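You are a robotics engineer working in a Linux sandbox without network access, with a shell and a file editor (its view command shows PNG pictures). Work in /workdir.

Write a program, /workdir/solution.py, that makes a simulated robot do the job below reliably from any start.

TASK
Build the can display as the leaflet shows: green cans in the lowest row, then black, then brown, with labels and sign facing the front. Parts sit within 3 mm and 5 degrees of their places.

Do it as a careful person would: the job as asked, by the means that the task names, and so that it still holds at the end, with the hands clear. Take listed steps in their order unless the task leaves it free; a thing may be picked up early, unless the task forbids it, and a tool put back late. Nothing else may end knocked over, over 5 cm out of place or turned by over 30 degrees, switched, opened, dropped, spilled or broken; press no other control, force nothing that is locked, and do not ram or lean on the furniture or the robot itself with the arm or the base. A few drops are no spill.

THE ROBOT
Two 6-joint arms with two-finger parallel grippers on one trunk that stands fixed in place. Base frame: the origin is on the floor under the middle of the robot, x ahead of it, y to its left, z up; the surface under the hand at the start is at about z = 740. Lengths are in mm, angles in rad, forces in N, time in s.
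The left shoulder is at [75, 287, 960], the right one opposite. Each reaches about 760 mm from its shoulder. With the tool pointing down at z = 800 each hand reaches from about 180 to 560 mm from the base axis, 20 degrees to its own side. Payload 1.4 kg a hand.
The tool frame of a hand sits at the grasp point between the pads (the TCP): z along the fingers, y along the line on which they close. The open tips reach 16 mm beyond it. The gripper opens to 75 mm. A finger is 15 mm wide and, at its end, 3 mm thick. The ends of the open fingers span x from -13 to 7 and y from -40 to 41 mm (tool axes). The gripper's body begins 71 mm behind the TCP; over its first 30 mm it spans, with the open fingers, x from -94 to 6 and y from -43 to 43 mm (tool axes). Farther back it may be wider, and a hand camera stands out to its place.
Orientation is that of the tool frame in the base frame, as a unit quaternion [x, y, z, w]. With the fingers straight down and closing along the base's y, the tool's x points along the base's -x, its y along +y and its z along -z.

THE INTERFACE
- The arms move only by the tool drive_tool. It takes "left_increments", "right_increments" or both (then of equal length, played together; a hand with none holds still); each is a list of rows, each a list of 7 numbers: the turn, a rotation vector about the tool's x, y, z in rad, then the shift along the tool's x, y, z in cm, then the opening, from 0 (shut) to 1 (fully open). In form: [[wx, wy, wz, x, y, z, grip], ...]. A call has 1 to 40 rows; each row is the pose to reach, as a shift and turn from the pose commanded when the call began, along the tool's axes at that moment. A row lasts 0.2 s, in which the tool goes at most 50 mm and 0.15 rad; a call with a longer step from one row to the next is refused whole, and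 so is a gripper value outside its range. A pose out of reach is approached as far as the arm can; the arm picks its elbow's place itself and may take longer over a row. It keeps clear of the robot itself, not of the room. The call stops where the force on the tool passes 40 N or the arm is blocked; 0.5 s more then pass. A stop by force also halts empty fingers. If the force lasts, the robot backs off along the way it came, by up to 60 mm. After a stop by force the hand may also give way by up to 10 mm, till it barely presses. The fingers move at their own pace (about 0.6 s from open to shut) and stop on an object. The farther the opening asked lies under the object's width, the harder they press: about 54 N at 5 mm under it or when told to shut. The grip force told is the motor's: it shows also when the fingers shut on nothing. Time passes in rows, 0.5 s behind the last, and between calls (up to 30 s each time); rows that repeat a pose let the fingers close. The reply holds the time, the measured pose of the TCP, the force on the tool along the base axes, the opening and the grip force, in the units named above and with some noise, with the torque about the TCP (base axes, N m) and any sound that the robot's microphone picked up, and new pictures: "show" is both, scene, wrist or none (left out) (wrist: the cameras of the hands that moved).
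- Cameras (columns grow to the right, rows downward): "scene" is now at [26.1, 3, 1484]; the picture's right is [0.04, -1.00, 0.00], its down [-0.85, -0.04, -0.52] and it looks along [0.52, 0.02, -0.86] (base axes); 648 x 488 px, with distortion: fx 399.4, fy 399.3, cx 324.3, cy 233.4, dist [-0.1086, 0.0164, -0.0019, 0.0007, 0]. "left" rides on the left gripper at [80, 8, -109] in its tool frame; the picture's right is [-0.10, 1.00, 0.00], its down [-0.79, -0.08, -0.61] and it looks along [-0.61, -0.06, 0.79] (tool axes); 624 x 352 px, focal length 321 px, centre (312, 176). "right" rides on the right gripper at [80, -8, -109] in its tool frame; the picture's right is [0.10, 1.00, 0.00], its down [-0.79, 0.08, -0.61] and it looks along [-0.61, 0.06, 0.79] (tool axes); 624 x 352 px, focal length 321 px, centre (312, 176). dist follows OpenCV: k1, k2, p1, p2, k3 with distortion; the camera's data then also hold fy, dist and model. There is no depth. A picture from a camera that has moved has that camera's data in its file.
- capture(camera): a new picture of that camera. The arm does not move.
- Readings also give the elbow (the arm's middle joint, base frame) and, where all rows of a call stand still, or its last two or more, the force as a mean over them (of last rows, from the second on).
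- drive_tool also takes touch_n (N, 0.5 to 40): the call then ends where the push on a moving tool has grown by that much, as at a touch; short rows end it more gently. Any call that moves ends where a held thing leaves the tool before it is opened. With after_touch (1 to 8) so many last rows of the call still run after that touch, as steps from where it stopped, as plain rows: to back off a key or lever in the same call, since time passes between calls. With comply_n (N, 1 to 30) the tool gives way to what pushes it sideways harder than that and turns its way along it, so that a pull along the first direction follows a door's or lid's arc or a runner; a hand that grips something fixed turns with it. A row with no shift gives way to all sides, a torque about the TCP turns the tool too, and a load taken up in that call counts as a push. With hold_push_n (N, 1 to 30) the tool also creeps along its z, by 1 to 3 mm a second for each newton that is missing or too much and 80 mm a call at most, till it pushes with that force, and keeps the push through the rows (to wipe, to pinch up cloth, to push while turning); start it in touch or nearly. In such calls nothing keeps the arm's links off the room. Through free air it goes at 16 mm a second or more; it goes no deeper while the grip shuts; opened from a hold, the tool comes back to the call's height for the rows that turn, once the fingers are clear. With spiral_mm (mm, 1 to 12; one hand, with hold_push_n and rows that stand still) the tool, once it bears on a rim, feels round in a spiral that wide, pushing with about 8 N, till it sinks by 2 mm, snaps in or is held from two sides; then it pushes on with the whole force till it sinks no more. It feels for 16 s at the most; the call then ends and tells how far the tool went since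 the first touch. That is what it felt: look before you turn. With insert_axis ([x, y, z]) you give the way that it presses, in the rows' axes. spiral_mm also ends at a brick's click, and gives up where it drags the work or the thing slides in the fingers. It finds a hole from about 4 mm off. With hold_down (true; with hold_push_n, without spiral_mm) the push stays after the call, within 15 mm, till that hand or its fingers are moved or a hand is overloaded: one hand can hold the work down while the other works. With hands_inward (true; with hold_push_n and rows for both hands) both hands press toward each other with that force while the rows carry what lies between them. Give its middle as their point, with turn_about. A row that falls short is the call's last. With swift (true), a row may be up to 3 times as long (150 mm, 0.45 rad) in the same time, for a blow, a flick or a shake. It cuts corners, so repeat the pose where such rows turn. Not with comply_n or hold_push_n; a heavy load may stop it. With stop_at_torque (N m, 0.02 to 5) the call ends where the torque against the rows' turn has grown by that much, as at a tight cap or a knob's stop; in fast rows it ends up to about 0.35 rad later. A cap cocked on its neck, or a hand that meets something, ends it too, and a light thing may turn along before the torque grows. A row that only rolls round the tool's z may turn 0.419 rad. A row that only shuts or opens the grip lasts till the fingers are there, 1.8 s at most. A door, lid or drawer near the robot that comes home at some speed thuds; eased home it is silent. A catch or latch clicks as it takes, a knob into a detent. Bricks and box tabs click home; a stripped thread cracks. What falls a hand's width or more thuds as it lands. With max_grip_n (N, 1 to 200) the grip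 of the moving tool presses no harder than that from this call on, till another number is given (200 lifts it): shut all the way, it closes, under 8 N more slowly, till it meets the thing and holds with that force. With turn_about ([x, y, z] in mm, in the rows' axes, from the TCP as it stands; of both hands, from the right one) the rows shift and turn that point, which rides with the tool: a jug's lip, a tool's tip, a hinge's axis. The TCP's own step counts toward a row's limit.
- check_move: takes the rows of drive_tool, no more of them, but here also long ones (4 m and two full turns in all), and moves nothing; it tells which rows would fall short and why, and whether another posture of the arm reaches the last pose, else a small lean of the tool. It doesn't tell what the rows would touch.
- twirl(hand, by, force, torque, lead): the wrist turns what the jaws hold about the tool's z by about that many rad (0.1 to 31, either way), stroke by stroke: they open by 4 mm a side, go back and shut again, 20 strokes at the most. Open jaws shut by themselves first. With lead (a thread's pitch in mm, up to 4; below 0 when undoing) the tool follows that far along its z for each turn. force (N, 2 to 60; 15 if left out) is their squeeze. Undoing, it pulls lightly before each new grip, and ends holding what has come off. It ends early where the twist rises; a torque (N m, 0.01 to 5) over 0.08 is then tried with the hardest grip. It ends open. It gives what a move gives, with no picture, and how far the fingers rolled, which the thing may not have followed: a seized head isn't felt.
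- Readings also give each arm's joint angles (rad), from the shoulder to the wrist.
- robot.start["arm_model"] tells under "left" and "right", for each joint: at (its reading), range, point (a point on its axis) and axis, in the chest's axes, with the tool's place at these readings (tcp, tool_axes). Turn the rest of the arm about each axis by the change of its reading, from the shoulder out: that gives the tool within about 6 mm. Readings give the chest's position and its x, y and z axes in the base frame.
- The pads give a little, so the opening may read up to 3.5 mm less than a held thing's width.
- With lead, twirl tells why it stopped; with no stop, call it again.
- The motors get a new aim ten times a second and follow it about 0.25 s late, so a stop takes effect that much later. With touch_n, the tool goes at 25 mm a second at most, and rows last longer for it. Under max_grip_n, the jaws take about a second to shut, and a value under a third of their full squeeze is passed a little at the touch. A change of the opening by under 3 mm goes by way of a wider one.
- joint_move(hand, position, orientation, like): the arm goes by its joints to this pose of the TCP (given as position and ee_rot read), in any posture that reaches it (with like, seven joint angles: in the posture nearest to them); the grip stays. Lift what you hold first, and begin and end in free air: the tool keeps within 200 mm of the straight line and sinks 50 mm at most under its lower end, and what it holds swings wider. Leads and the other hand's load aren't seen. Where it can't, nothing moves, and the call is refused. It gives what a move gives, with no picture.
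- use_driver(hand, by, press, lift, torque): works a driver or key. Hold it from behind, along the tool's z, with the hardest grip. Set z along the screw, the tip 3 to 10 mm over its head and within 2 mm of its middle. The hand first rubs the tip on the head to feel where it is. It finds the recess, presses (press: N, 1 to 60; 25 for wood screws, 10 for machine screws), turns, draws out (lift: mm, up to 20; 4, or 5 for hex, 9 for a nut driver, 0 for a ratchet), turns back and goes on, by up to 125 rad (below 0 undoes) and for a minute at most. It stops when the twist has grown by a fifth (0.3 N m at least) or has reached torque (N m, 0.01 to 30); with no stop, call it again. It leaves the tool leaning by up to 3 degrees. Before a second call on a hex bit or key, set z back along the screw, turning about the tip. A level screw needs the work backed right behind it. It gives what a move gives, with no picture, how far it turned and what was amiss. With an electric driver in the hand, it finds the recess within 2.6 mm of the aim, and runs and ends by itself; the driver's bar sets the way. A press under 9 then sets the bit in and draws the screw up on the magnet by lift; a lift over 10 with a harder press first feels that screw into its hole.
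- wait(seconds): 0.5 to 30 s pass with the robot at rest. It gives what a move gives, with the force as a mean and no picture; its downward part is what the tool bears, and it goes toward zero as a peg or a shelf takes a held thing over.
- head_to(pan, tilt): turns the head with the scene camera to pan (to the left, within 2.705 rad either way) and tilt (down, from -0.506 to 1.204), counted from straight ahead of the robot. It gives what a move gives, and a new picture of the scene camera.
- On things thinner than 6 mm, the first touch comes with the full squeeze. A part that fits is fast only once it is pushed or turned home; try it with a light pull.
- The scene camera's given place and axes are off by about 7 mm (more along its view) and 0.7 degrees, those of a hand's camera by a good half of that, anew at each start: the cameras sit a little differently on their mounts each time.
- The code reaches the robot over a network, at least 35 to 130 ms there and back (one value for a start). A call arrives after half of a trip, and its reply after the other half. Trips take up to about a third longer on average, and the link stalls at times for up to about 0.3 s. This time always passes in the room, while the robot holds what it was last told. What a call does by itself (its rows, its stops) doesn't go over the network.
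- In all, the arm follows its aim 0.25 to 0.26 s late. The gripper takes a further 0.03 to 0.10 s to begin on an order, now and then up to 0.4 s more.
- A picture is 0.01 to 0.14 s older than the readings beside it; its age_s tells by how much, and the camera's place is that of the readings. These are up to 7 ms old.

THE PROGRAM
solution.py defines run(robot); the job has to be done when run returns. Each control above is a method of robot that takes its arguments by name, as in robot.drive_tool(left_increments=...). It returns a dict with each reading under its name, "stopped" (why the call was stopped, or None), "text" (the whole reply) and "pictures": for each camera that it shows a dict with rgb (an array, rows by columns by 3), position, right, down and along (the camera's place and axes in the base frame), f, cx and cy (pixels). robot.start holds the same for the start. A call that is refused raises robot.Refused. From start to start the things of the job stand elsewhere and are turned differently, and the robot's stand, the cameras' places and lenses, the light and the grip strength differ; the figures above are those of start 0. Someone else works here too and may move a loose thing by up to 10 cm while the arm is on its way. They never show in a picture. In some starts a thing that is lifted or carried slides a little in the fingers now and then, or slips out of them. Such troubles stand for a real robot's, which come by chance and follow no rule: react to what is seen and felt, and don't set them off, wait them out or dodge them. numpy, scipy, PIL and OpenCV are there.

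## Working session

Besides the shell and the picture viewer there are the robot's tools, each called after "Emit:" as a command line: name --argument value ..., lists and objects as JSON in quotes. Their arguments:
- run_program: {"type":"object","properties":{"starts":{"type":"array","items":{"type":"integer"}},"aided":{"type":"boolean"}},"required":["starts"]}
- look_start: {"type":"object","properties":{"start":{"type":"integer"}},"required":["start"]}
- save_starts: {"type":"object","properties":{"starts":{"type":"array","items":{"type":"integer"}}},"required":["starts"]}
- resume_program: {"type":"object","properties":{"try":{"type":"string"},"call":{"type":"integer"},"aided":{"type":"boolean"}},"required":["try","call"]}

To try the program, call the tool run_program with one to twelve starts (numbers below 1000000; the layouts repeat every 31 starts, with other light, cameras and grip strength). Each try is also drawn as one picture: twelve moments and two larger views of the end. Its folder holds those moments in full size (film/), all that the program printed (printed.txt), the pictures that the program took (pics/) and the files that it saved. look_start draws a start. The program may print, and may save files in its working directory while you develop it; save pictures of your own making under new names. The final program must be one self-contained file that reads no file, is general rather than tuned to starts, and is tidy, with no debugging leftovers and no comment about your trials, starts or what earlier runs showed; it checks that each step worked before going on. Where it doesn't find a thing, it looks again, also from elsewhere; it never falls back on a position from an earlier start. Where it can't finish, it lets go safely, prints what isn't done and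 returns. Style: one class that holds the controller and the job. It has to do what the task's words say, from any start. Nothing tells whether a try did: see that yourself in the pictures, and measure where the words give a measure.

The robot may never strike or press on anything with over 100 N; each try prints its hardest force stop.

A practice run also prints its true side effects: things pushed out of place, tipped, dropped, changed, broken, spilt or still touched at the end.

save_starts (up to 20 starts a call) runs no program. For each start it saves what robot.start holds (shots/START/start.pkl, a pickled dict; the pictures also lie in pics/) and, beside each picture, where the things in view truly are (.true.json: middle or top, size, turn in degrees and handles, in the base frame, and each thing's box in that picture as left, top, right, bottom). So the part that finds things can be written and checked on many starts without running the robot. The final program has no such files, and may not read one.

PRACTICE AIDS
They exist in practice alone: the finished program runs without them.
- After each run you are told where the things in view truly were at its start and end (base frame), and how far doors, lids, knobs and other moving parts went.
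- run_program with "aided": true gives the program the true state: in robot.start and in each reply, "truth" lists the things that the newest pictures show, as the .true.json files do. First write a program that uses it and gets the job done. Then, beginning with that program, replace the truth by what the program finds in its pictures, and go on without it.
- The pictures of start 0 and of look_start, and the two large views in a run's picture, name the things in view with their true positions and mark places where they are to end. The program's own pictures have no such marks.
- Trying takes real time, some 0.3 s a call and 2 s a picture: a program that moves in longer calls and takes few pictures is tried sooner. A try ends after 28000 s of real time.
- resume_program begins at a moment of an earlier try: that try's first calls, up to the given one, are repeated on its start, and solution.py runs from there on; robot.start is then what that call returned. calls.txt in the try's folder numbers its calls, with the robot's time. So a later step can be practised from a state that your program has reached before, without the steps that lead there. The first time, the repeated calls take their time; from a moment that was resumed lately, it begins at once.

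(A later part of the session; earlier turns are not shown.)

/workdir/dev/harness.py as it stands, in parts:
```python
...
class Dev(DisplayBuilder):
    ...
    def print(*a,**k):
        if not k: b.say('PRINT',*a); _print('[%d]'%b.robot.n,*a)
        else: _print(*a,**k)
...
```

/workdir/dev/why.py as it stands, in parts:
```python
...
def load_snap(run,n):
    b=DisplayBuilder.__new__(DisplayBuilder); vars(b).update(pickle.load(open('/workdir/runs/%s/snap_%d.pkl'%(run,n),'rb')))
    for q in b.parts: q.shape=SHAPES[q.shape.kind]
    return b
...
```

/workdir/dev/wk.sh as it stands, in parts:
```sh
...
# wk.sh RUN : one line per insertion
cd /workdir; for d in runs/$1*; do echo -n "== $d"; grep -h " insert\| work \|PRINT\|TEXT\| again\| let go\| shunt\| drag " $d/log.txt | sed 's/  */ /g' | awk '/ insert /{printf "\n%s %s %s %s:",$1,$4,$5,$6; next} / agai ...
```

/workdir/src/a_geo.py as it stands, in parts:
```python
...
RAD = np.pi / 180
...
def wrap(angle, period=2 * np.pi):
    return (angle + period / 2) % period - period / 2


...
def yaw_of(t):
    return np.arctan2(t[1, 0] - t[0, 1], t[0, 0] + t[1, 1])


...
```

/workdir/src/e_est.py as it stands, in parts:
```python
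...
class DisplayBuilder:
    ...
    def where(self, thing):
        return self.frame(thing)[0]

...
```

Emit:
run_program --starts '[218,221,222,223,226,227,231,232,237,238,239,240]'

```text
start 218: the program ran to its end; ended at 1074 s after 525 calls; force stops 0; side effects: none; picture: runs/043_start218/film.png
truly, at the start (base frame, mm): display base middle [380.0, -2.0, 752.0], turned -90.0 degrees; stepped side middle [523.0, -192.0, 835.0], turned 2.0 degrees; stepped side middle [525.0, -237.0, 835.0], turned 2.0 degrees; three-well shelf middle [326.0, 309.0, 746.0], turned -91.0 degrees; slim sweet corn tuna can middle [345.0, -257.0, 768.0], turned -143.0 degrees; slim sweet corn tuna can middle [388.0, -437.0, 768.0], turned -65.0 degrees; slim sweet corn tuna can middle [610.0, -350.0, 768.0], turned -18.0 degrees; three-well shelf middle [419.0, 303.0, 746.0], turned -94.0 degrees; slim hot pepper tuna can middle [283.0, -469.0, 768.0], turned -145.0 degrees; slim hot pepper tuna can middle [487.0, -353.0, 768.0], turned -47.0 degrees; slim hot pepper tuna can middle [556.0, -447.0, 768.0], turned -128.0 degrees; two-well shelf middle [552.0, 295.0, 746.0], turned -81.0 degrees; slim sweet pepper tuna can middle [398.0, -354.0, 768.0], turned -29.0 degrees; slim sweet pepper tuna can middle [471.0, -437.0, 768.0], turned -125.0 degrees; header sign middle [527.0, -282.0, 778.0], turned -178.0 degrees; tuna fillet tin middle [290.0, -580.0, 753.0], turned -87.0 degrees
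truly, at the end (base frame, mm): display base middle [380.0, -2.0, 752.0], turned -90.0 degrees; stepped side middle [381.0, 114.0, 838.0], turned 0.0 degrees; stepped side middle [380.0, -116.0, 838.0], turned 0.0 degrees; three-well shelf middle [368.0, -2.0, 815.0], turned 90.0 degrees; slim sweet corn tuna can middle [306.0, 74.0, 814.0], turned -91.0 degrees; slim sweet corn tuna can middle [305.0, -1.0, 814.0], turned -90.0 degrees; slim sweet corn tuna can middle [305.0, -76.0, 814.0], turned -91.0 degrees; three-well shelf middle [305.0, -1.0, 785.0], turned 90.0 degrees; slim hot pepper tuna can middle [367.0, 73.0, 844.0], turned -90.0 degrees; slim hot pepper tuna can middle [369.0, -77.0, 844.0], turned -88.0 degrees; slim hot pepper tuna can middle [369.0, -1.0, 844.0], turned -90.0 degrees; two-well shelf middle [429.0, -1.0, 845.0], turned 90.0 degrees; slim sweet pepper tuna can middle [430.0, -42.0, 874.0], turned -92.0 degrees; slim sweet pepper tuna can middle [430.0, 38.0, 874.0], turned -92.0 degrees; header sign middle [473.0, -2.0, 932.0], turned -90.0 degrees; tuna fillet tin middle [290.0, -580.0, 753.0], turned -87.0 degrees
[525] The display is built.
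wall 1909 cpu 166 {'head_to': 2, 'drive_tool': 1292, 'capture': 357} calls 525 t 1073.7 placed 14

start 221: the program ran to its end; ended at 1281 s after 662 calls; force stops 0; side effects: none; picture: runs/043_start221/film.png
truly, at the start (base frame, mm): display base middle [496.0, 87.0, 752.0], turned -95.0 degrees; stepped side middle [495.0, -90.0, 835.0], turned 1.0 degrees; stepped side middle [496.0, -135.0, 835.0], turned 1.0 degrees; three-well shelf middle [369.0, 389.0, 746.0], turned -98.0 degrees; slim sweet corn tuna can middle [316.0, -223.0, 768.0], turned -122.0 degrees; slim sweet corn tuna can middle [425.0, -343.0, 768.0], turned -87.0 degrees; slim sweet corn tuna can middle [729.0, -232.0, 768.0], turned -57.0 degrees; three-well shelf middle [469.0, 406.0, 746.0], turned -88.0 degrees; slim hot pepper tuna can middle [348.0, -377.0, 768.0], turned 168.0 degrees; slim hot pepper tuna can middle [571.0, -257.0, 768.0], turned -77.0 degrees; slim hot pepper tuna can middle [655.0, -348.0, 768.0], turned -118.0 degrees; two-well shelf middle [560.0, 391.0, 746.0], turned -90.0 degrees; slim sweet pepper tuna can middle [418.0, -259.0, 768.0], turned -50.0 degrees; slim sweet pepper tuna can middle [525.0, -355.0, 768.0], turned -147.0 degrees; header sign middle [497.0, -180.0, 778.0], turned -179.0 degrees; tuna fillet tin middle [340.0, -480.0, 753.0], turned -87.0 degrees
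truly, at the end (base frame, mm): display base middle [372.0, 62.0, 752.0], turned -89.0 degrees; stepped side middle [370.0, 177.0, 838.0], turned 1.0 degrees; stepped side middle [372.0, -53.0, 838.0], turned 1.0 degrees; three-well shelf middle [296.0, 61.0, 785.0], turned 91.0 degrees; slim sweet corn tuna can middle [295.0, 61.0, 814.0], turned -90.0 degrees; slim sweet corn tuna can middle [296.0, 138.0, 814.0], turned -91.0 degrees; slim sweet corn tuna can middle [298.0, -14.0, 814.0], turned -90.0 degrees; three-well shelf middle [358.0, 62.0, 815.0], turned 90.0 degrees; slim hot pepper tuna can middle [359.0, -14.0, 844.0], turned -90.0 degrees; slim hot pepper tuna can middle [356.0, 136.0, 844.0], turned -88.0 degrees; slim hot pepper tuna can middle [357.0, 63.0, 844.0], turned -93.0 degrees; two-well shelf middle [420.0, 62.0, 845.0], turned 91.0 degrees; slim sweet pepper tuna can middle [422.0, 22.0, 874.0], turned -90.0 degrees; slim sweet pepper tuna can middle [420.0, 102.0, 874.0], turned -88.0 degrees; header sign middle [464.0, 64.0, 932.0], turned -89.0 degrees; tuna fillet tin middle [340.0, -480.0, 753.0], turned -87.0 degrees
[356] Setback: the right arm stopped: stopped in row 8 (right hand): the held thing left the tool; the commanded pose is now the measured one
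[357] Setback: a part slipped out of the right hand
[662] The display is built.
wall 2271 cpu 240 {'head_to': 2, 'drive_tool': 1510, 'capture': 415, 'joint_move': 2} calls 662 t 1280.6 placed 14

start 222: the program ran to its end; ended at 1280 s after 657 calls; force stops 1, the hardest at 40 N; side effects: none; picture: runs/043_start222/film.png
truly, at the start (base frame, mm): display base middle [550.0, 107.0, 752.0], turned -171.0 degrees; stepped side middle [479.0, -78.0, 835.0], turned 0.0 degrees; stepped side middle [479.0, -123.0, 835.0], turned 0.0 degrees; three-well shelf middle [347.0, 407.0, 746.0], turned -104.0 degrees; slim sweet corn tuna can middle [352.0, -253.0, 768.0], turned -134.0 degrees; slim sweet corn tuna can middle [438.0, -337.0, 768.0], turned -65.0 degrees; slim sweet corn tuna can middle [657.0, -181.0, 768.0], turned -68.0 degrees; three-well shelf middle [470.0, 399.0, 746.0], turned -93.0 degrees; slim hot pepper tuna can middle [339.0, -346.0, 768.0], turned -38.0 degrees; slim hot pepper tuna can middle [528.0, -246.0, 768.0], turned -13.0 degrees; slim hot pepper tuna can middle [646.0, -310.0, 768.0], turned -157.0 degrees; two-well shelf middle [560.0, 400.0, 746.0], turned -91.0 degrees; slim sweet pepper tuna can middle [438.0, -255.0, 768.0], turned -45.0 degrees; slim sweet pepper tuna can middle [546.0, -338.0, 768.0], turned -127.0 degrees; header sign middle [479.0, -168.0, 778.0], turned 180.0 degrees; tuna fillet tin middle [340.0, -480.0, 753.0], turned -87.0 degrees
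truly, at the end (base frame, mm): display base middle [377.0, 75.0, 752.0], turned -91.0 degrees; stepped side middle [378.0, 190.0, 838.0], turned -1.0 degrees; stepped side middle [375.0, -40.0, 838.0], turned -1.0 degrees; three-well shelf middle [363.0, 75.0, 815.0], turned 89.0 degrees; slim sweet corn tuna can middle [302.0, 151.0, 814.0], turned -93.0 degrees; slim sweet corn tuna can middle [302.0, 76.0, 814.0], turned -90.0 degrees; slim sweet corn tuna can middle [301.0, 0.0, 814.0], turned -91.0 degrees; three-well shelf middle [301.0, 75.0, 785.0], turned 89.0 degrees; slim hot pepper tuna can middle [362.0, 1.0, 844.0], turned -91.0 degrees; slim hot pepper tuna can middle [365.0, 149.0, 844.0], turned -92.0 degrees; slim hot pepper tuna can middle [364.0, 75.0, 844.0], turned -90.0 degrees; two-well shelf middle [425.0, 74.0, 845.0], turned 89.0 degrees; slim sweet pepper tuna can middle [426.0, 115.0, 874.0], turned -92.0 degrees; slim sweet pepper tuna can middle [425.0, 33.0, 874.0], turned -91.0 degrees; header sign middle [470.0, 73.0, 932.0], turned -91.0 degrees; tuna fillet tin middle [340.0, -480.0, 753.0], turned -87.0 degrees
[107] Setback: the left arm stopped: stopped in row 3 (left hand): the force on the tool passed its limit at 40 N (the readings are from after the stop); the commanded pose is now the measured one
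[657] The display is built.
wall 2346 cpu 220 {'head_to': 2, 'drive_tool': 1570, 'capture': 444, 'joint_move': 3} calls 657 t 1279.5 placed 14

start 223: the program ran to its end; ended at 1132 s after 551 calls; force stops 0; side effects: none; picture: runs/043_start223/film.png
truly, at the start (base frame, mm): display base middle [378.0, 50.0, 752.0], turned -85.0 degrees; stepped side middle [435.0, -140.0, 835.0], turned 0.0 degrees; stepped side middle [435.0, -185.0, 835.0], turned 0.0 degrees; three-well shelf middle [299.0, 351.0, 746.0], turned 95.0 degrees; slim sweet corn tuna can middle [305.0, -305.0, 768.0], turned -125.0 degrees; slim sweet corn tuna can middle [390.0, -424.0, 768.0], turned -83.0 degrees; slim sweet corn tuna can middle [657.0, -297.0, 768.0], turned -25.0 degrees; three-well shelf middle [452.0, 340.0, 746.0], turned -91.0 degrees; slim hot pepper tuna can middle [305.0, -401.0, 768.0], turned -56.0 degrees; slim hot pepper tuna can middle [487.0, -309.0, 768.0], turned -15.0 degrees; slim hot pepper tuna can middle [654.0, -382.0, 768.0], turned -110.0 degrees; two-well shelf middle [650.0, 352.0, 746.0], turned -86.0 degrees; slim sweet pepper tuna can middle [388.0, -305.0, 768.0], turned -45.0 degrees; slim sweet pepper tuna can middle [512.0, -387.0, 768.0], turned -126.0 degrees; header sign middle [435.0, -230.0, 778.0], turned -180.0 degrees; panel rest middle [435.0, -185.0, 750.0], turned -90.0 degrees
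truly, at the end (base frame, mm): display base middle [362.0, 13.0, 752.0], turned -92.0 degrees; stepped side middle [364.0, 128.0, 838.0], turned -2.0 degrees; stepped side middle [358.0, -102.0, 838.0], turned -2.0 degrees; three-well shelf middle [286.0, 15.0, 785.0], turned -91.0 degrees; slim sweet corn tuna can middle [287.0, 89.0, 814.0], turned -92.0 degrees; slim sweet corn tuna can middle [286.0, 14.0, 814.0], turned -91.0 degrees; slim sweet corn tuna can middle [285.0, -60.0, 814.0], turned -92.0 degrees; three-well shelf middle [349.0, 14.0, 815.0], turned 88.0 degrees; slim hot pepper tuna can middle [346.0, -60.0, 844.0], turned -92.0 degrees; slim hot pepper tuna can middle [350.0, 90.0, 844.0], turned -92.0 degrees; slim hot pepper tuna can middle [349.0, 15.0, 844.0], turned -92.0 degrees; two-well shelf middle [411.0, 12.0, 845.0], turned 88.0 degrees; slim sweet pepper tuna can middle [411.0, 51.0, 874.0], turned -89.0 degrees; slim sweet pepper tuna can middle [411.0, -27.0, 874.0], turned -92.0 degrees; header sign middle [454.0, 11.0, 932.0], turned -91.0 degrees; tuna fillet tin middle [290.0, -530.0, 753.0], turned -87.0 degrees
[551] The display is built.
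wall 1982 cpu 191 {'head_to': 3, 'drive_tool': 1330, 'capture': 362} calls 551 t 1131.7 placed 14

start 226: the program ran to its end; ended at 1275 s after 651 calls; force stops 0; side effects: none; picture: runs/043_start226/film.png
truly, at the start (base frame, mm): display base middle [493.0, 87.0, 752.0], turned 2.0 degrees; stepped side middle [441.0, -83.0, 835.0], turned -1.0 degrees; stepped side middle [440.0, -128.0, 835.0], turned -1.0 degrees; three-well shelf middle [441.0, 395.0, 746.0], turned -119.0 degrees; slim sweet corn tuna can middle [310.0, -246.0, 768.0], turned -126.0 degrees; slim sweet corn tuna can middle [438.0, -337.0, 768.0], turned -65.0 degrees; slim sweet corn tuna can middle [604.0, -255.0, 768.0], turned -45.0 degrees; three-well shelf middle [303.0, 383.0, 746.0], turned 91.0 degrees; slim hot pepper tuna can middle [350.0, -346.0, 768.0], turned -103.0 degrees; slim hot pepper tuna can middle [521.0, -255.0, 768.0], turned -45.0 degrees; slim hot pepper tuna can middle [714.0, -323.0, 768.0], turned -151.0 degrees; two-well shelf middle [684.0, 350.0, 746.0], turned -35.0 degrees; slim sweet pepper tuna can middle [405.0, -251.0, 768.0], turned -24.0 degrees; slim sweet pepper tuna can middle [583.0, -350.0, 768.0], turned -126.0 degrees; header sign middle [439.0, -173.0, 778.0], turned 179.0 degrees; tuna fillet tin middle [340.0, -480.0, 753.0], turned -87.0 degrees
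truly, at the end (base frame, mm): display base middle [374.0, 71.0, 752.0], turned -91.0 degrees; stepped side middle [376.0, 186.0, 838.0], turned -1.0 degrees; stepped side middle [372.0, -44.0, 838.0], turned -1.0 degrees; three-well shelf middle [361.0, 72.0, 815.0], turned 89.0 degrees; slim sweet corn tuna can middle [298.0, 72.0, 814.0], turned -89.0 degrees; slim sweet corn tuna can middle [300.0, 148.0, 814.0], turned -91.0 degrees; slim sweet corn tuna can middle [298.0, -2.0, 814.0], turned -92.0 degrees; three-well shelf middle [299.0, 73.0, 785.0], turned -91.0 degrees; slim hot pepper tuna can middle [360.0, 71.0, 844.0], turned -89.0 degrees; slim hot pepper tuna can middle [362.0, 148.0, 844.0], turned -92.0 degrees; slim hot pepper tuna can middle [360.0, -3.0, 844.0], turned -91.0 degrees; two-well shelf middle [423.0, 70.0, 845.0], turned -91.0 degrees; slim sweet pepper tuna can middle [424.0, 31.0, 874.0], turned -91.0 degrees; slim sweet pepper tuna can middle [423.0, 109.0, 874.0], turned -88.0 degrees; header sign middle [466.0, 69.0, 932.0], turned -91.0 degrees; tuna fillet tin middle [340.0, -480.0, 753.0], turned -87.0 degrees
[85] Setback: a base was not as it had been
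[651] The display is built.
wall 2343 cpu 225 {'head_to': 3, 'drive_tool': 1587, 'capture': 418} calls 651 t 1274.8 placed 14

start 227: the program ran to its end; ended at 1113 s after 579 calls; force stops 0; side effects: none; picture: runs/043_start227/film.png
truly, at the start (base frame, mm): display base middle [479.0, 31.0, 752.0], turned 174.0 degrees; stepped side middle [374.0, -135.0, 835.0], turned 2.0 degrees; stepped side middle [376.0, -180.0, 835.0], turned 2.0 degrees; three-well shelf middle [266.0, 318.0, 746.0], turned -88.0 degrees; slim sweet corn tuna can middle [291.0, -298.0, 768.0], turned -124.0 degrees; slim sweet corn tuna can middle [388.0, -407.0, 768.0], turned -69.0 degrees; slim sweet corn tuna can middle [613.0, -294.0, 768.0], turned -79.0 degrees; three-well shelf middle [443.0, 333.0, 746.0], turned -69.0 degrees; slim hot pepper tuna can middle [281.0, -424.0, 768.0], turned -55.0 degrees; slim hot pepper tuna can middle [577.0, -208.0, 768.0], turned -53.0 degrees; slim hot pepper tuna can middle [589.0, -426.0, 768.0], turned -95.0 degrees; two-well shelf middle [597.0, 369.0, 746.0], turned -91.0 degrees; slim sweet pepper tuna can middle [433.0, -296.0, 768.0], turned -32.0 degrees; slim sweet pepper tuna can middle [517.0, -344.0, 768.0], turned -104.0 degrees; header sign middle [378.0, -225.0, 778.0], turned -178.0 degrees; tuna fillet tin middle [290.0, -530.0, 753.0], turned -87.0 degrees
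truly, at the end (base frame, mm): display base middle [361.0, 19.0, 752.0], turned -93.0 degrees; stepped side middle [366.0, 134.0, 838.0], turned -3.0 degrees; stepped side middle [355.0, -96.0, 838.0], turned -3.0 degrees; three-well shelf middle [348.0, 19.0, 815.0], turned 87.0 degrees; slim sweet corn tuna can middle [286.0, 23.0, 814.0], turned -93.0 degrees; slim sweet corn tuna can middle [288.0, 97.0, 814.0], turned -92.0 degrees; slim sweet corn tuna can middle [282.0, -53.0, 814.0], turned -93.0 degrees; three-well shelf middle [285.0, 22.0, 785.0], turned -93.0 degrees; slim hot pepper tuna can middle [344.0, -56.0, 844.0], turned -93.0 degrees; slim hot pepper tuna can middle [351.0, 95.0, 844.0], turned -93.0 degrees; slim hot pepper tuna can middle [349.0, 20.0, 844.0], turned -93.0 degrees; two-well shelf middle [410.0, 16.0, 845.0], turned 87.0 degrees; slim sweet pepper tuna can middle [407.0, -25.0, 874.0], turned -90.0 degrees; slim sweet pepper tuna can middle [412.0, 56.0, 874.0], turned -92.0 degrees; header sign middle [453.0, 14.0, 932.0], turned -93.0 degrees; tuna fillet tin middle [290.0, -530.0, 753.0], turned -87.0 degrees
[579] The display is built.
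wall 2034 cpu 194 {'head_to': 2, 'drive_tool': 1354, 'capture': 381} calls 579 t 1113.1 placed 14

start 231: the program ran to its end; ended at 1248 s after 618 calls; force stops 0; side effects: none; picture: runs/043_start231/film.png
truly, at the start (base frame, mm): display base middle [505.0, 90.0, 752.0], turned -97.0 degrees; stepped side middle [535.0, -90.0, 835.0], turned 0.0 degrees; stepped side middle [535.0, -135.0, 835.0], turned 0.0 degrees; three-well shelf middle [396.0, 399.0, 746.0], turned 112.0 degrees; slim sweet corn tuna can middle [405.0, -255.0, 768.0], turned -125.0 degrees; slim sweet corn tuna can middle [488.0, -337.0, 768.0], turned -65.0 degrees; slim sweet corn tuna can middle [733.0, -240.0, 768.0], turned -16.0 degrees; three-well shelf middle [541.0, 388.0, 746.0], turned -92.0 degrees; slim hot pepper tuna can middle [369.0, -369.0, 768.0], turned -62.0 degrees; slim hot pepper tuna can middle [571.0, -255.0, 768.0], turned -45.0 degrees; slim hot pepper tuna can middle [688.0, -347.0, 768.0], turned -150.0 degrees; two-well shelf middle [628.0, 389.0, 746.0], turned -89.0 degrees; slim sweet pepper tuna can middle [488.0, -250.0, 768.0], turned 93.0 degrees; slim sweet pepper tuna can middle [597.0, -343.0, 768.0], turned -125.0 degrees; header sign middle [535.0, -180.0, 778.0], turned -180.0 degrees; tuna fillet tin middle [390.0, -480.0, 753.0], turned -87.0 degrees
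truly, at the end (base frame, mm): display base middle [419.0, 67.0, 752.0], turned -91.0 degrees; stepped side middle [421.0, 182.0, 838.0], turned -1.0 degrees; stepped side middle [416.0, -47.0, 838.0], turned -1.0 degrees; three-well shelf middle [343.0, 68.0, 785.0], turned 89.0 degrees; slim sweet corn tuna can middle [343.0, 68.0, 814.0], turned -90.0 degrees; slim sweet corn tuna can middle [346.0, 143.0, 814.0], turned -91.0 degrees; slim sweet corn tuna can middle [342.0, -7.0, 814.0], turned -92.0 degrees; three-well shelf middle [406.0, 67.0, 815.0], turned 89.0 degrees; slim hot pepper tuna can middle [404.0, -7.0, 844.0], turned -91.0 degrees; slim hot pepper tuna can middle [408.0, 143.0, 844.0], turned -92.0 degrees; slim hot pepper tuna can middle [406.0, 67.0, 844.0], turned -92.0 degrees; two-well shelf middle [467.0, 66.0, 845.0], turned 89.0 degrees; slim sweet pepper tuna can middle [469.0, 106.0, 874.0], turned -92.0 degrees; slim sweet pepper tuna can middle [466.0, 26.0, 874.0], turned -90.0 degrees; header sign middle [511.0, 65.0, 932.0], turned -91.0 degrees; tuna fillet tin middle [390.0, -480.0, 753.0], turned -87.0 degrees
[618] The display is built.
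wall 2256 cpu 209 {'head_to': 2, 'drive_tool': 1506, 'capture': 426} calls 618 t 1247.8 placed 14

start 232: the program ran to its end; ended at 1048 s after 545 calls; force stops 0; side effects: none; picture: runs/043_start232/film.png
truly, at the start (base frame, mm): display base middle [426.0, 42.0, 752.0], turned -87.0 degrees; stepped side middle [470.0, -140.0, 835.0], turned -2.0 degrees; stepped side middle [468.0, -185.0, 835.0], turned -2.0 degrees; three-well shelf middle [352.0, 355.0, 746.0], turned -77.0 degrees; slim sweet corn tuna can middle [355.0, -305.0, 768.0], turned -125.0 degrees; slim sweet corn tuna can middle [438.0, -387.0, 768.0], turned -65.0 degrees; slim sweet corn tuna can middle [610.0, -307.0, 768.0], turned -75.0 degrees; three-well shelf middle [487.0, 343.0, 746.0], turned -89.0 degrees; slim hot pepper tuna can middle [337.0, -422.0, 768.0], turned -45.0 degrees; slim hot pepper tuna can middle [521.0, -305.0, 768.0], turned -45.0 degrees; slim hot pepper tuna can middle [736.0, -340.0, 768.0], turned -8.0 degrees; two-well shelf middle [634.0, 321.0, 746.0], turned -87.0 degrees; slim sweet pepper tuna can middle [438.0, -305.0, 768.0], turned -45.0 degrees; slim sweet pepper tuna can middle [542.0, -423.0, 768.0], turned -144.0 degrees; header sign middle [467.0, -230.0, 778.0], turned 178.0 degrees; panel rest middle [468.0, -185.0, 750.0], turned -92.0 degrees
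truly, at the end (base frame, mm): display base middle [375.0, 22.0, 752.0], turned -90.0 degrees; stepped side middle [376.0, 137.0, 838.0], turned 0.0 degrees; stepped side middle [373.0, -93.0, 838.0], turned 0.0 degrees; three-well shelf middle [300.0, 22.0, 785.0], turned -91.0 degrees; slim sweet corn tuna can middle [299.0, 23.0, 814.0], turned -91.0 degrees; slim sweet corn tuna can middle [300.0, 97.0, 814.0], turned -91.0 degrees; slim sweet corn tuna can middle [298.0, -53.0, 814.0], turned -91.0 degrees; three-well shelf middle [361.0, 22.0, 815.0], turned 89.0 degrees; slim hot pepper tuna can middle [361.0, 22.0, 844.0], turned -91.0 degrees; slim hot pepper tuna can middle [361.0, 96.0, 844.0], turned -89.0 degrees; slim hot pepper tuna can middle [360.0, -54.0, 844.0], turned -91.0 degrees; two-well shelf middle [424.0, 22.0, 845.0], turned 89.0 degrees; slim sweet pepper tuna can middle [425.0, 62.0, 874.0], turned -90.0 degrees; slim sweet pepper tuna can middle [424.0, -18.0, 874.0], turned -91.0 degrees; header sign middle [467.0, 21.0, 932.0], turned -91.0 degrees; tuna fillet tin middle [340.0, -530.0, 753.0], turned -87.0 degrees
[545] The display is built.
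wall 1961 cpu 177 {'head_to': 2, 'drive_tool': 1342, 'capture': 346} calls 545 t 1047.9 placed 14

start 237: the program ran to its end; ended at 1290 s after 660 calls; force stops 0; side effects: none; picture: runs/043_start237/film.png
truly, at the start (base frame, mm): display base middle [439.0, -1.0, 752.0], turned 175.0 degrees; stepped side middle [414.0, -184.0, 835.0], turned 6.0 degrees; stepped side middle [419.0, -229.0, 835.0], turned 6.0 degrees; three-well shelf middle [307.0, 278.0, 746.0], turned 103.0 degrees; slim sweet corn tuna can middle [305.0, -355.0, 768.0], turned -125.0 degrees; slim sweet corn tuna can middle [388.0, -437.0, 768.0], turned -65.0 degrees; slim sweet corn tuna can middle [573.0, -347.0, 768.0], turned -47.0 degrees; three-well shelf middle [432.0, 286.0, 746.0], turned -94.0 degrees; slim hot pepper tuna can middle [289.0, -449.0, 768.0], turned -88.0 degrees; slim hot pepper tuna can middle [471.0, -355.0, 768.0], turned -45.0 degrees; slim hot pepper tuna can middle [617.0, -463.0, 768.0], turned -96.0 degrees; two-well shelf middle [568.0, 317.0, 746.0], turned 67.0 degrees; slim sweet pepper tuna can middle [388.0, -355.0, 768.0], turned -45.0 degrees; slim sweet pepper tuna can middle [532.0, -467.0, 768.0], turned -117.0 degrees; header sign middle [423.0, -274.0, 778.0], turned -174.0 degrees; tuna fillet tin middle [290.0, -580.0, 753.0], turned -87.0 degrees
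truly, at the end (base frame, mm): display base middle [378.0, 14.0, 752.0], turned -90.0 degrees; stepped side middle [378.0, 129.0, 838.0], turned 0.0 degrees; stepped side middle [378.0, -101.0, 838.0], turned 0.0 degrees; three-well shelf middle [365.0, 13.0, 815.0], turned 90.0 degrees; slim sweet corn tuna can middle [302.0, -62.0, 814.0], turned -90.0 degrees; slim sweet corn tuna can middle [303.0, 90.0, 814.0], turned -90.0 degrees; slim sweet corn tuna can middle [302.0, 13.0, 814.0], turned -90.0 degrees; three-well shelf middle [303.0, 14.0, 785.0], turned 90.0 degrees; slim hot pepper tuna can middle [365.0, 15.0, 844.0], turned -94.0 degrees; slim hot pepper tuna can middle [365.0, 89.0, 844.0], turned -91.0 degrees; slim hot pepper tuna can middle [366.0, -61.0, 844.0], turned -90.0 degrees; two-well shelf middle [427.0, 14.0, 845.0], turned -90.0 degrees; slim sweet pepper tuna can middle [427.0, -25.0, 874.0], turned -91.0 degrees; slim sweet pepper tuna can middle [427.0, 53.0, 874.0], turned -90.0 degrees; header sign middle [470.0, 13.0, 932.0], turned -90.0 degrees; panel rest middle [419.0, -228.0, 750.0], turned -84.0 degrees
[660] The display is built.
wall 2339 cpu 226 {'head_to': 2, 'drive_tool': 1570, 'capture': 419} calls 660 t 1289.7 placed 14

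start 238: the program ran to its end; ended at 1374 s after 726 calls; force stops 0; side effects: none; picture: runs/043_start238/film.png
truly, at the start (base frame, mm): display base middle [490.0, 106.0, 752.0], turned -1.0 degrees; stepped side middle [503.0, -70.0, 835.0], turned 2.0 degrees; stepped side middle [504.0, -115.0, 835.0], turned 2.0 degrees; three-well shelf middle [297.0, 300.0, 746.0], turned -92.0 degrees; slim sweet corn tuna can middle [318.0, -113.0, 768.0], turned 23.0 degrees; slim sweet corn tuna can middle [380.0, -348.0, 768.0], turned -71.0 degrees; slim sweet corn tuna can middle [675.0, -242.0, 768.0], turned -36.0 degrees; three-well shelf middle [435.0, 388.0, 746.0], turned -75.0 degrees; slim hot pepper tuna can middle [290.0, -227.0, 768.0], turned -47.0 degrees; slim hot pepper tuna can middle [496.0, -237.0, 768.0], turned -45.0 degrees; slim hot pepper tuna can middle [580.0, -310.0, 768.0], turned -99.0 degrees; two-well shelf middle [641.0, 470.0, 746.0], turned 2.0 degrees; slim sweet pepper tuna can middle [381.0, -242.0, 768.0], turned -48.0 degrees; slim sweet pepper tuna can middle [466.0, -344.0, 768.0], turned -112.0 degrees; header sign middle [505.0, -160.0, 778.0], turned -178.0 degrees; tuna fillet tin middle [290.0, -480.0, 753.0], turned -87.0 degrees
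truly, at the end (base frame, mm): display base middle [363.0, 82.0, 752.0], turned -90.0 degrees; stepped side middle [362.0, 197.0, 838.0], turned 0.0 degrees; stepped side middle [362.0, -33.0, 838.0], turned 0.0 degrees; three-well shelf middle [350.0, 81.0, 815.0], turned 90.0 degrees; slim sweet corn tuna can middle [289.0, 157.0, 814.0], turned -90.0 degrees; slim sweet corn tuna can middle [287.0, 82.0, 814.0], turned -91.0 degrees; slim sweet corn tuna can middle [287.0, 5.0, 814.0], turned -90.0 degrees; three-well shelf middle [288.0, 81.0, 785.0], turned -90.0 degrees; slim hot pepper tuna can middle [349.0, 6.0, 844.0], turned -90.0 degrees; slim hot pepper tuna can middle [349.0, 80.0, 844.0], turned -88.0 degrees; slim hot pepper tuna can middle [349.0, 155.0, 844.0], turned -86.0 degrees; two-well shelf middle [411.0, 81.0, 845.0], turned -90.0 degrees; slim sweet pepper tuna can middle [412.0, 122.0, 874.0], turned -91.0 degrees; slim sweet pepper tuna can middle [411.0, 40.0, 874.0], turned -88.0 degrees; header sign middle [455.0, 82.0, 932.0], turned -90.0 degrees; tuna fillet tin middle [290.0, -480.0, 753.0], turned -87.0 degrees
[87] Setback: a base was not as it had been
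[121] Setback: the left arm fell short
[518] Setback: the right arm stopped: stopped in row 8 (right hand): the held thing left the tool; the commanded pose is now the measured one
[519] Setback: a part slipped out of the right hand
[547] Setback: the right arm stopped: stopped in row 9 (right hand): the held thing left the tool; the commanded pose is now the measured one
[548] Setback: a part slipped out of the right hand
[726] The display is built.
wall 2417 cpu 254 {'head_to': 2, 'drive_tool': 1606, 'capture': 437, 'joint_move': 5} calls 726 t 1373.8 placed 14

start 239: the program ran to its end; ended at 1136 s after 590 calls; force stops 0; side effects: none; picture: runs/043_start239/film.png
truly, at the start (base frame, mm): display base middle [475.0, -10.0, 752.0], turned 8.0 degrees; stepped side middle [468.0, -189.0, 835.0], turned 4.0 degrees; stepped side middle [470.0, -234.0, 835.0], turned 4.0 degrees; three-well shelf middle [362.0, 307.0, 746.0], turned -92.0 degrees; slim sweet corn tuna can middle [325.0, -341.0, 768.0], turned -114.0 degrees; slim sweet corn tuna can middle [438.0, -437.0, 768.0], turned -65.0 degrees; slim sweet corn tuna can middle [619.0, -348.0, 768.0], turned -46.0 degrees; three-well shelf middle [464.0, 314.0, 746.0], turned -92.0 degrees; slim hot pepper tuna can middle [311.0, -437.0, 768.0], turned -60.0 degrees; slim hot pepper tuna can middle [521.0, -355.0, 768.0], turned -45.0 degrees; slim hot pepper tuna can middle [716.0, -381.0, 768.0], turned -147.0 degrees; two-well shelf middle [693.0, 273.0, 746.0], turned -84.0 degrees; slim sweet pepper tuna can middle [433.0, -353.0, 768.0], turned -42.0 degrees; slim sweet pepper tuna can middle [556.0, -432.0, 768.0], turned -87.0 degrees; header sign middle [473.0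, -279.0, 778.0], turned -176.0 degrees; tuna fillet tin middle [340.0, -580.0, 753.0], turned -87.0 degrees
truly, at the end (base frame, mm): display base middle [368.0, 3.0, 752.0], turned -88.0 degrees; stepped side middle [364.0, 118.0, 838.0], turned 2.0 degrees; stepped side middle [371.0, -112.0, 838.0], turned 2.0 degrees; three-well shelf middle [354.0, 3.0, 815.0], turned 92.0 degrees; slim sweet corn tuna can middle [295.0, -75.0, 814.0], turned -89.0 degrees; slim sweet corn tuna can middle [290.0, 76.0, 814.0], turned -89.0 degrees; slim sweet corn tuna can middle [292.0, -1.0, 814.0], turned -87.0 degrees; three-well shelf middle [293.0, 0.0, 785.0], turned 92.0 degrees; slim hot pepper tuna can middle [355.0, 3.0, 844.0], turned -89.0 degrees; slim hot pepper tuna can middle [353.0, 79.0, 844.0], turned -89.0 degrees; slim hot pepper tuna can middle [357.0, -71.0, 844.0], turned -88.0 degrees; two-well shelf middle [417.0, 5.0, 845.0], turned -88.0 degrees; slim sweet pepper tuna can middle [415.0, 45.0, 874.0], turned -89.0 degrees; slim sweet pepper tuna can middle [417.0, -36.0, 874.0], turned -88.0 degrees; header sign middle [460.0, 6.0, 932.0], turned -88.0 degrees; tuna fillet tin middle [340.0, -580.0, 753.0], turned -87.0 degrees
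[29] Setback: a long row was not as it had been
[590] The display is built.
wall 2029 cpu 189 {'head_to': 2, 'drive_tool': 1370, 'capture': 370} calls 590 t 1136.0 placed 14

start 240: the program ran to its end; ended at 1272 s after 655 calls; force stops 0; side effects: none; picture: runs/043_start240/film.png
truly, at the start (base frame, mm): display base middle [452.0, -20.0, 752.0], turned -88.0 degrees; stepped side middle [491.0, -194.0, 835.0], turned -1.0 degrees; stepped side middle [491.0, -239.0, 835.0], turned -1.0 degrees; three-well shelf middle [363.0, 286.0, 746.0], turned 111.0 degrees; slim sweet corn tuna can middle [353.0, -353.0, 768.0], turned -149.0 degrees; slim sweet corn tuna can middle [438.0, -437.0, 768.0], turned -65.0 degrees; slim sweet corn tuna can middle [655.0, -354.0, 768.0], turned -78.0 degrees; three-well shelf middle [521.0, 279.0, 746.0], turned -89.0 degrees; slim hot pepper tuna can middle [323.0, -462.0, 768.0], turned -76.0 degrees; slim hot pepper tuna can middle [521.0, -355.0, 768.0], turned -45.0 degrees; slim hot pepper tuna can middle [602.0, -456.0, 768.0], turned -108.0 degrees; two-well shelf middle [632.0, 275.0, 746.0], turned 102.0 degrees; slim sweet pepper tuna can middle [438.0, -355.0, 768.0], turned -45.0 degrees; slim sweet pepper tuna can middle [521.0, -437.0, 768.0], turned -125.0 degrees; header sign middle [490.0, -284.0, 778.0], turned 179.0 degrees; panel rest middle [491.0, -239.0, 750.0], turned -91.0 degrees
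truly, at the end (base frame, mm): display base middle [370.0, 0.0, 752.0], turned -91.0 degrees; stepped side middle [373.0, 116.0, 838.0], turned -1.0 degrees; stepped side middle [368.0, -114.0, 838.0], turned -1.0 degrees; three-well shelf middle [296.0, 2.0, 785.0], turned 89.0 degrees; slim sweet corn tuna can middle [296.0, 77.0, 814.0], turned -92.0 degrees; slim sweet corn tuna can middle [295.0, 3.0, 814.0], turned -92.0 degrees; slim sweet corn tuna can middle [293.0, -73.0, 814.0], turned -92.0 degrees; three-well shelf middle [357.0, 0.0, 815.0], turned -91.0 degrees; slim hot pepper tuna can middle [356.0, -75.0, 844.0], turned -91.0 degrees; slim hot pepper tuna can middle [358.0, 1.0, 844.0], turned -92.0 degrees; slim hot pepper tuna can middle [359.0, 75.0, 844.0], turned -94.0 degrees; two-well shelf middle [420.0, 0.0, 845.0], turned -91.0 degrees; slim sweet pepper tuna can middle [419.0, -40.0, 874.0], turned -92.0 degrees; slim sweet pepper tuna can middle [421.0, 40.0, 874.0], turned -92.0 degrees; header sign middle [463.0, -1.0, 932.0], turned -91.0 degrees; tuna fillet tin middle [340.0, -580.0, 753.0], turned -87.0 degrees
[655] The display is built.
wall 2309 cpu 207 {'head_to': 2, 'drive_tool': 1560, 'capture': 447} calls 655 t 1271.5 placed 14
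```

```bash
cd /workdir; cp -r src src_bak9; cat src/*.py > solution.py; python -m py_compile solution.py; ls runs/043_start237 | grep -v -E '^(look_|snap_|v[0-9])'; grep -l "at the end" -r runs/043_start237 --include=*.txt --include=*.json | head; tail -3 runs/043_start237/printed.txt | cut -c1-300; python -m pyflakes solution.py 2>&1 | head
```

```text
calls.txt
film
film.png
log.txt
pics
printed.txt
solution.py
[660] The display is built.
wall 2339 cpu 226 {'head_to': 2, 'drive_tool': 1570, 'capture': 419} calls 660 t 1289.7 placed 14
python3.13: No module named pyflakes
```

View /workdir/runs/043_start238/film.png

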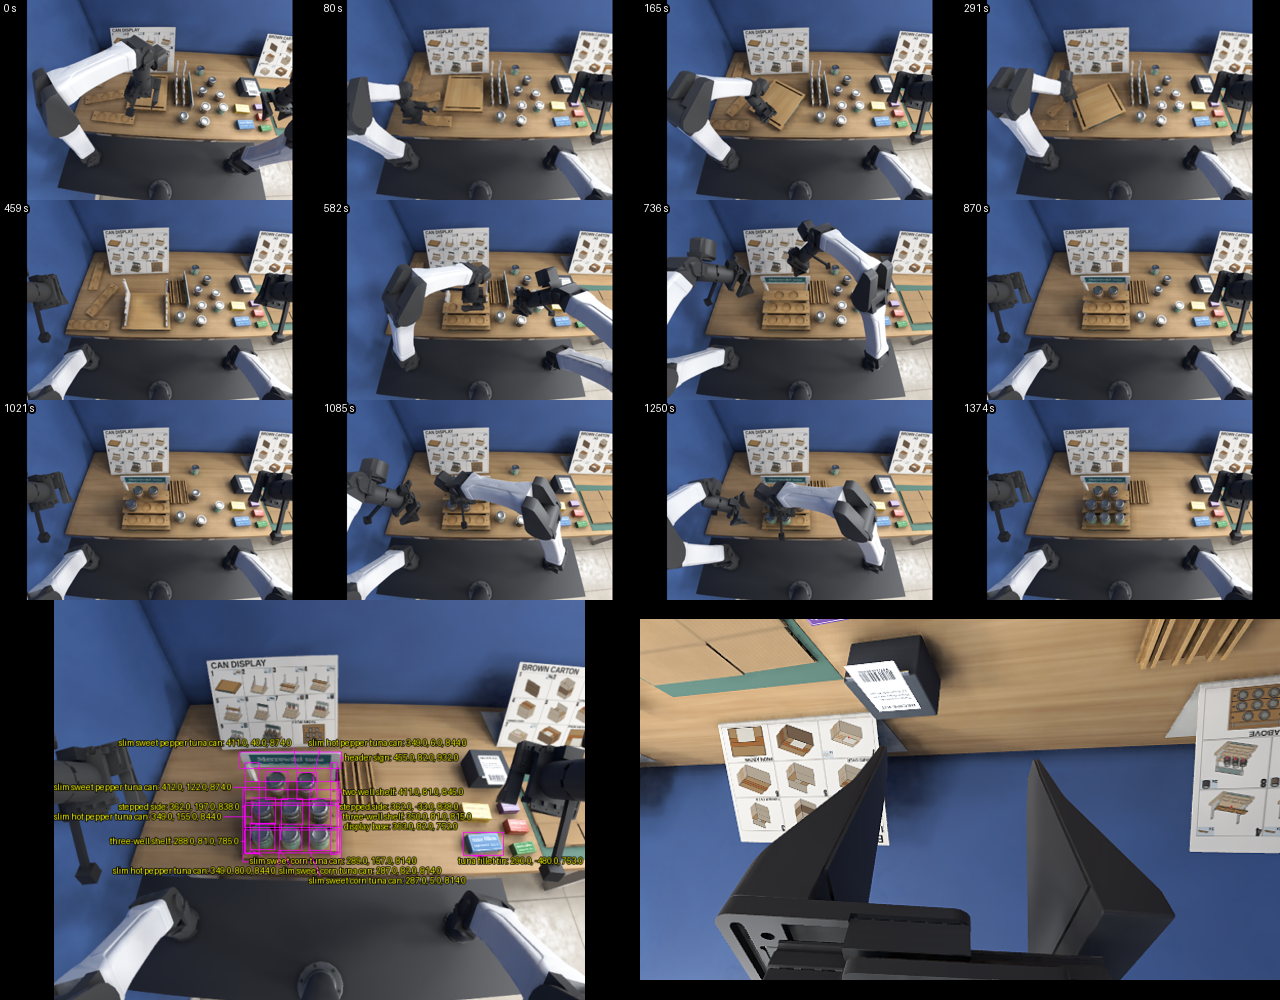

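```bash
cd /workdir; cat > dev/t1.py <<'E'
exec(open('dev/why.py').read().split('if __name__')[0])
import re
# true yaws by place order: top(left..), from the replies: (y, yaw) per row
T={218:(-90,[(74,-91),(-1,-90),(-76,-91)],[(73,-90),(-77,-88),(-1,-90)],[(-42,-92),(38,-92)]),
221:(-89,[(61,-90),(138,-91),(-14,-90)],[(-14,-90),(136,-88),(63,-93)],[(22,-90),(102,-88)]),
222:(-91,[(151,-93),(76,-90),(0,-91)],[(1,-91),(149,-92),(75,-90)],[(115,-92),(33,-91)]),
223:(-92,[(89,-92),(14,-91),(-60,-92)],[(-60,-92),(90,-92),(15,-92)],[(51,-89),(-27,-92)]),
226:(-91,[(72,-89),(148,-91),(-2,-92)],[(71,-89),(148,-92),(-3,-91)],[(31,-91),(109,-88)]),
227:(-93,[(23,-93),(97,-92),(-53,-93)],[(-56,-93),(95,-93),(20,-93)],[(-25,-90),(56,-92)]),
231:(-91,[(68,-90),(143,-91),(-7,-92)],[(-7,-91),(143,-92),(67,-92)],[(106,-92),(26,-90)]),
232:(-90,[(23,-91),(97,-91),(-53,-91)],[(22,-91),(96,-89),(-54,-91)],[(62,-90),(-18,-91)]),
237:(-90,[(-62,-90),(90,-90),(13,-90)],[(15,-94),(89,-91),(-61,-90)],[(-25,-91),(53,-90)]),
238:(-90,[(157,-90),(82,-91),(5,-90)],[(6,-90),(80,-88),(155,-86)],[(122,-91),(40,-88)]),
239:(-88,[(-75,-89),(76,-89),(-1,-87)],[(3,-89),(79,-89),(-71,-88)],[(45,-89),(-36,-88)]),
240:(-91,[(77,-92),(3,-92),(-73,-92)],[(-75,-91),(1,-92),(75,-94)],[(-40,-92),(40,-92)])}
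E=[]
for s,(by,g,k,br) in T.items():
    run='043_start%d'%s; n=max(int(re.findall(r'snap_(\d+)',f)[0]) for f in glob.glob('runs/%s/snap_*'%run)); b=load_snap(run,n); o=[]
    for pl in b.places[6:]:
        w=b.where(pl.part); est=wrap(yaw_of(w)-yaw_of(b.where(b.base)))/RAD
        y,t=min({'green':g,'black':k,'brown':br}[pl.colour],key=lambda e:abs(e[0]-w[1,3])); o.append('%5.1f/%2d'%(est,t-by)); E.append((est,t-by))
    print(s,'base %.1f/%d'%(yaw_of(b.where(b.base))/RAD,by),*o)
E=np.array(E); print(E.std(0),(E[:,0]-E[:,1]).std(),np.abs(E[:,0]-E[:,1]).max())
E
python dev/t1.py; for s in 221 237 238; do echo $s; grep -E 'STEP .*can|miss can|INSPECT|let go can' runs/043_start$s/log.txt | sed 's/  */ /g' | awk '/STEP/{printf "\n%s %s %s %s %s:",$1,$4,$5,$6,$9} /miss/{printf " %s:%s",$4,$7} /let go/{printf " |"} /INSPECT/{printf "\nINS"}'; echo; done
```

```text
218 base -89.7/-90  -1.5/-2  -1.2/-2   0.5/ 0   0.6/ 0   3.1/ 2   0.4/-1   0.2/ 0   0.7/-1
221 base -90.1/-89   0.6/ 1  -2.7/-1   3.0/ 1  -1.9/-4  -0.8/-1  -2.7/-2  -1.9/-1  -0.4/-1
222 base -90.7/-91  -1.4/-1  -0.3/ 0  -1.7/-1   0.6/ 1  -0.3/ 0  -1.5/-2   0.5/ 1   0.0/ 0
223 base -90.5/-92   3.0/ 3   2.5/ 0  -0.0/ 0   0.5/ 0   0.9/ 0   0.4/ 0   0.2/ 1   0.3/ 0
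226 base -90.8/-91   3.8/ 3  -1.1/ 0  -0.2/-1   2.5/ 2  -0.5/ 0  -0.2/ 0   2.3/ 2  -0.8/-1
227 base -92.4/-93   0.7/ 1   3.8/ 3   1.0/ 0  -2.2/ 0   1.3/ 0   0.4/ 1   0.4/ 0   1.0/ 0
231 base -91.2/-91   0.3/-1   0.8/ 1  -0.6/-1  -1.2/-1   0.5/ 0   0.6/ 0   1.3/ 1   0.0/-1
232 base -90.9/-90  -0.1/ 0   0.5/-1   2.4/ 1  -0.5/-1   0.5/-1  -0.3/-1  -0.5/-1   0.2/-1
237 base -90.6/-90   0.3/ 0  -1.7/-1  -0.3/-1  -2.1/-4   0.9/ 0   0.2/ 0  -0.0/ 0   0.5/ 0
238 base -90.7/-90   0.3/-1   1.0/ 2   2.3/ 4   0.0/ 2   0.6/ 0   0.6/ 0  -1.0/-1   0.6/ 0
239 base -88.6/-88  -1.5/-1   0.7/ 0  -1.1/-1  -2.1/-1   1.5/ 0  -0.2/-1   1.3/ 1   0.2/-1
240 base -91.0/-91  -1.1/-1  -1.2/-1  -2.0/-3  -0.7/-1   0.5/ 0  -0.3/-1  -1.6/-1  -0.2/-1
[1.34 1.3 ] 0.864064196419371 2.486717876472444
221

[295 brown can 1 top: can12:0.1 | can12:0.2
[335 brown can 2 top: can10:0.0 | can10:0.1
[399 black can 1 middle: can14:0.3 | can14:2.7
[430 black can 2 middle: can8:0.1 | can8:3.9 can8:3.9 can8:4.0 can8:0.1 | can8:3.1
[487 black can 3 middle: can7:0.2 | can7:0.0
[512 green can 1 lowest: can11:0.0 | can11:5.0 can11:4.0 can11:4.0 can11:0.2 | can11:1.8
[569 green can 2 lowest: can9:0.1 | can9:1.1
[600 green can 3 lowest: | can13:0.1 | can13:1.1
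INS can12:0.8 can10:1.7 can14:2.0 can8:3.9 can7:0.3 can9:0.1 can13:0.1 can11:2.7
INS
237

[338 brown can 1 top: | can14:0.0 | can14:1.0
[385 brown can 2 top: | can10:0.2 | can10:1.5
[432 black can 1 middle: can8:0.2 | can8:0.4
[461 black can 2 middle: can7:0.2 | can7:0.9
[490 black can 3 middle: can13:0.0 | can13:0.3
[523 green can 1 lowest: can9:0.3 | can9:0.2
[547 green can 2 lowest: can12:0.1 | can12:0.2
[577 green can 3 lowest: can11:0.1 | can11:0.1
INS can14:0.8 can10:1.7 can8:0.3 can7:5.9 can13:1.1 can12:0.5 can7:5.9 can9:0.1 can11:0.8 can7:5.9 can7:5.8
INS
[623 black can 2 middle: can7:0.2 | can7:2.2
INS can14:0.3 can10:0.8 can8:0.3 can7:3.1 can13:1.8 can12:0.6 can11:0.5 can9:0.2
INS
238

[409 brown can 1 top: can8:1.2 | can8:0.3
[436 brown can 2 top: can11:0.2 | can11:2.8
[471 black can 1 middle: can13:0.1 | can13:3.9 can13:2.9
[506 black can 2 middle: can14:0.0 | can14:0.9
[584 black can 3 middle: can7:0.4 | can7:0.2
[611 green can 1 lowest: can9:0.1 | can9:0.1
[639 green can 2 lowest: can10:0.1 | can10:0.2
[667 green can 3 lowest: | can12:0.1 | can12:0.0
INS can8:0.3 can11:1.9 can13:4.3 can14:1.9 can7:0.6 can10:0.2 can12:0.6 can13:2.3 can9:0.6
INS
```

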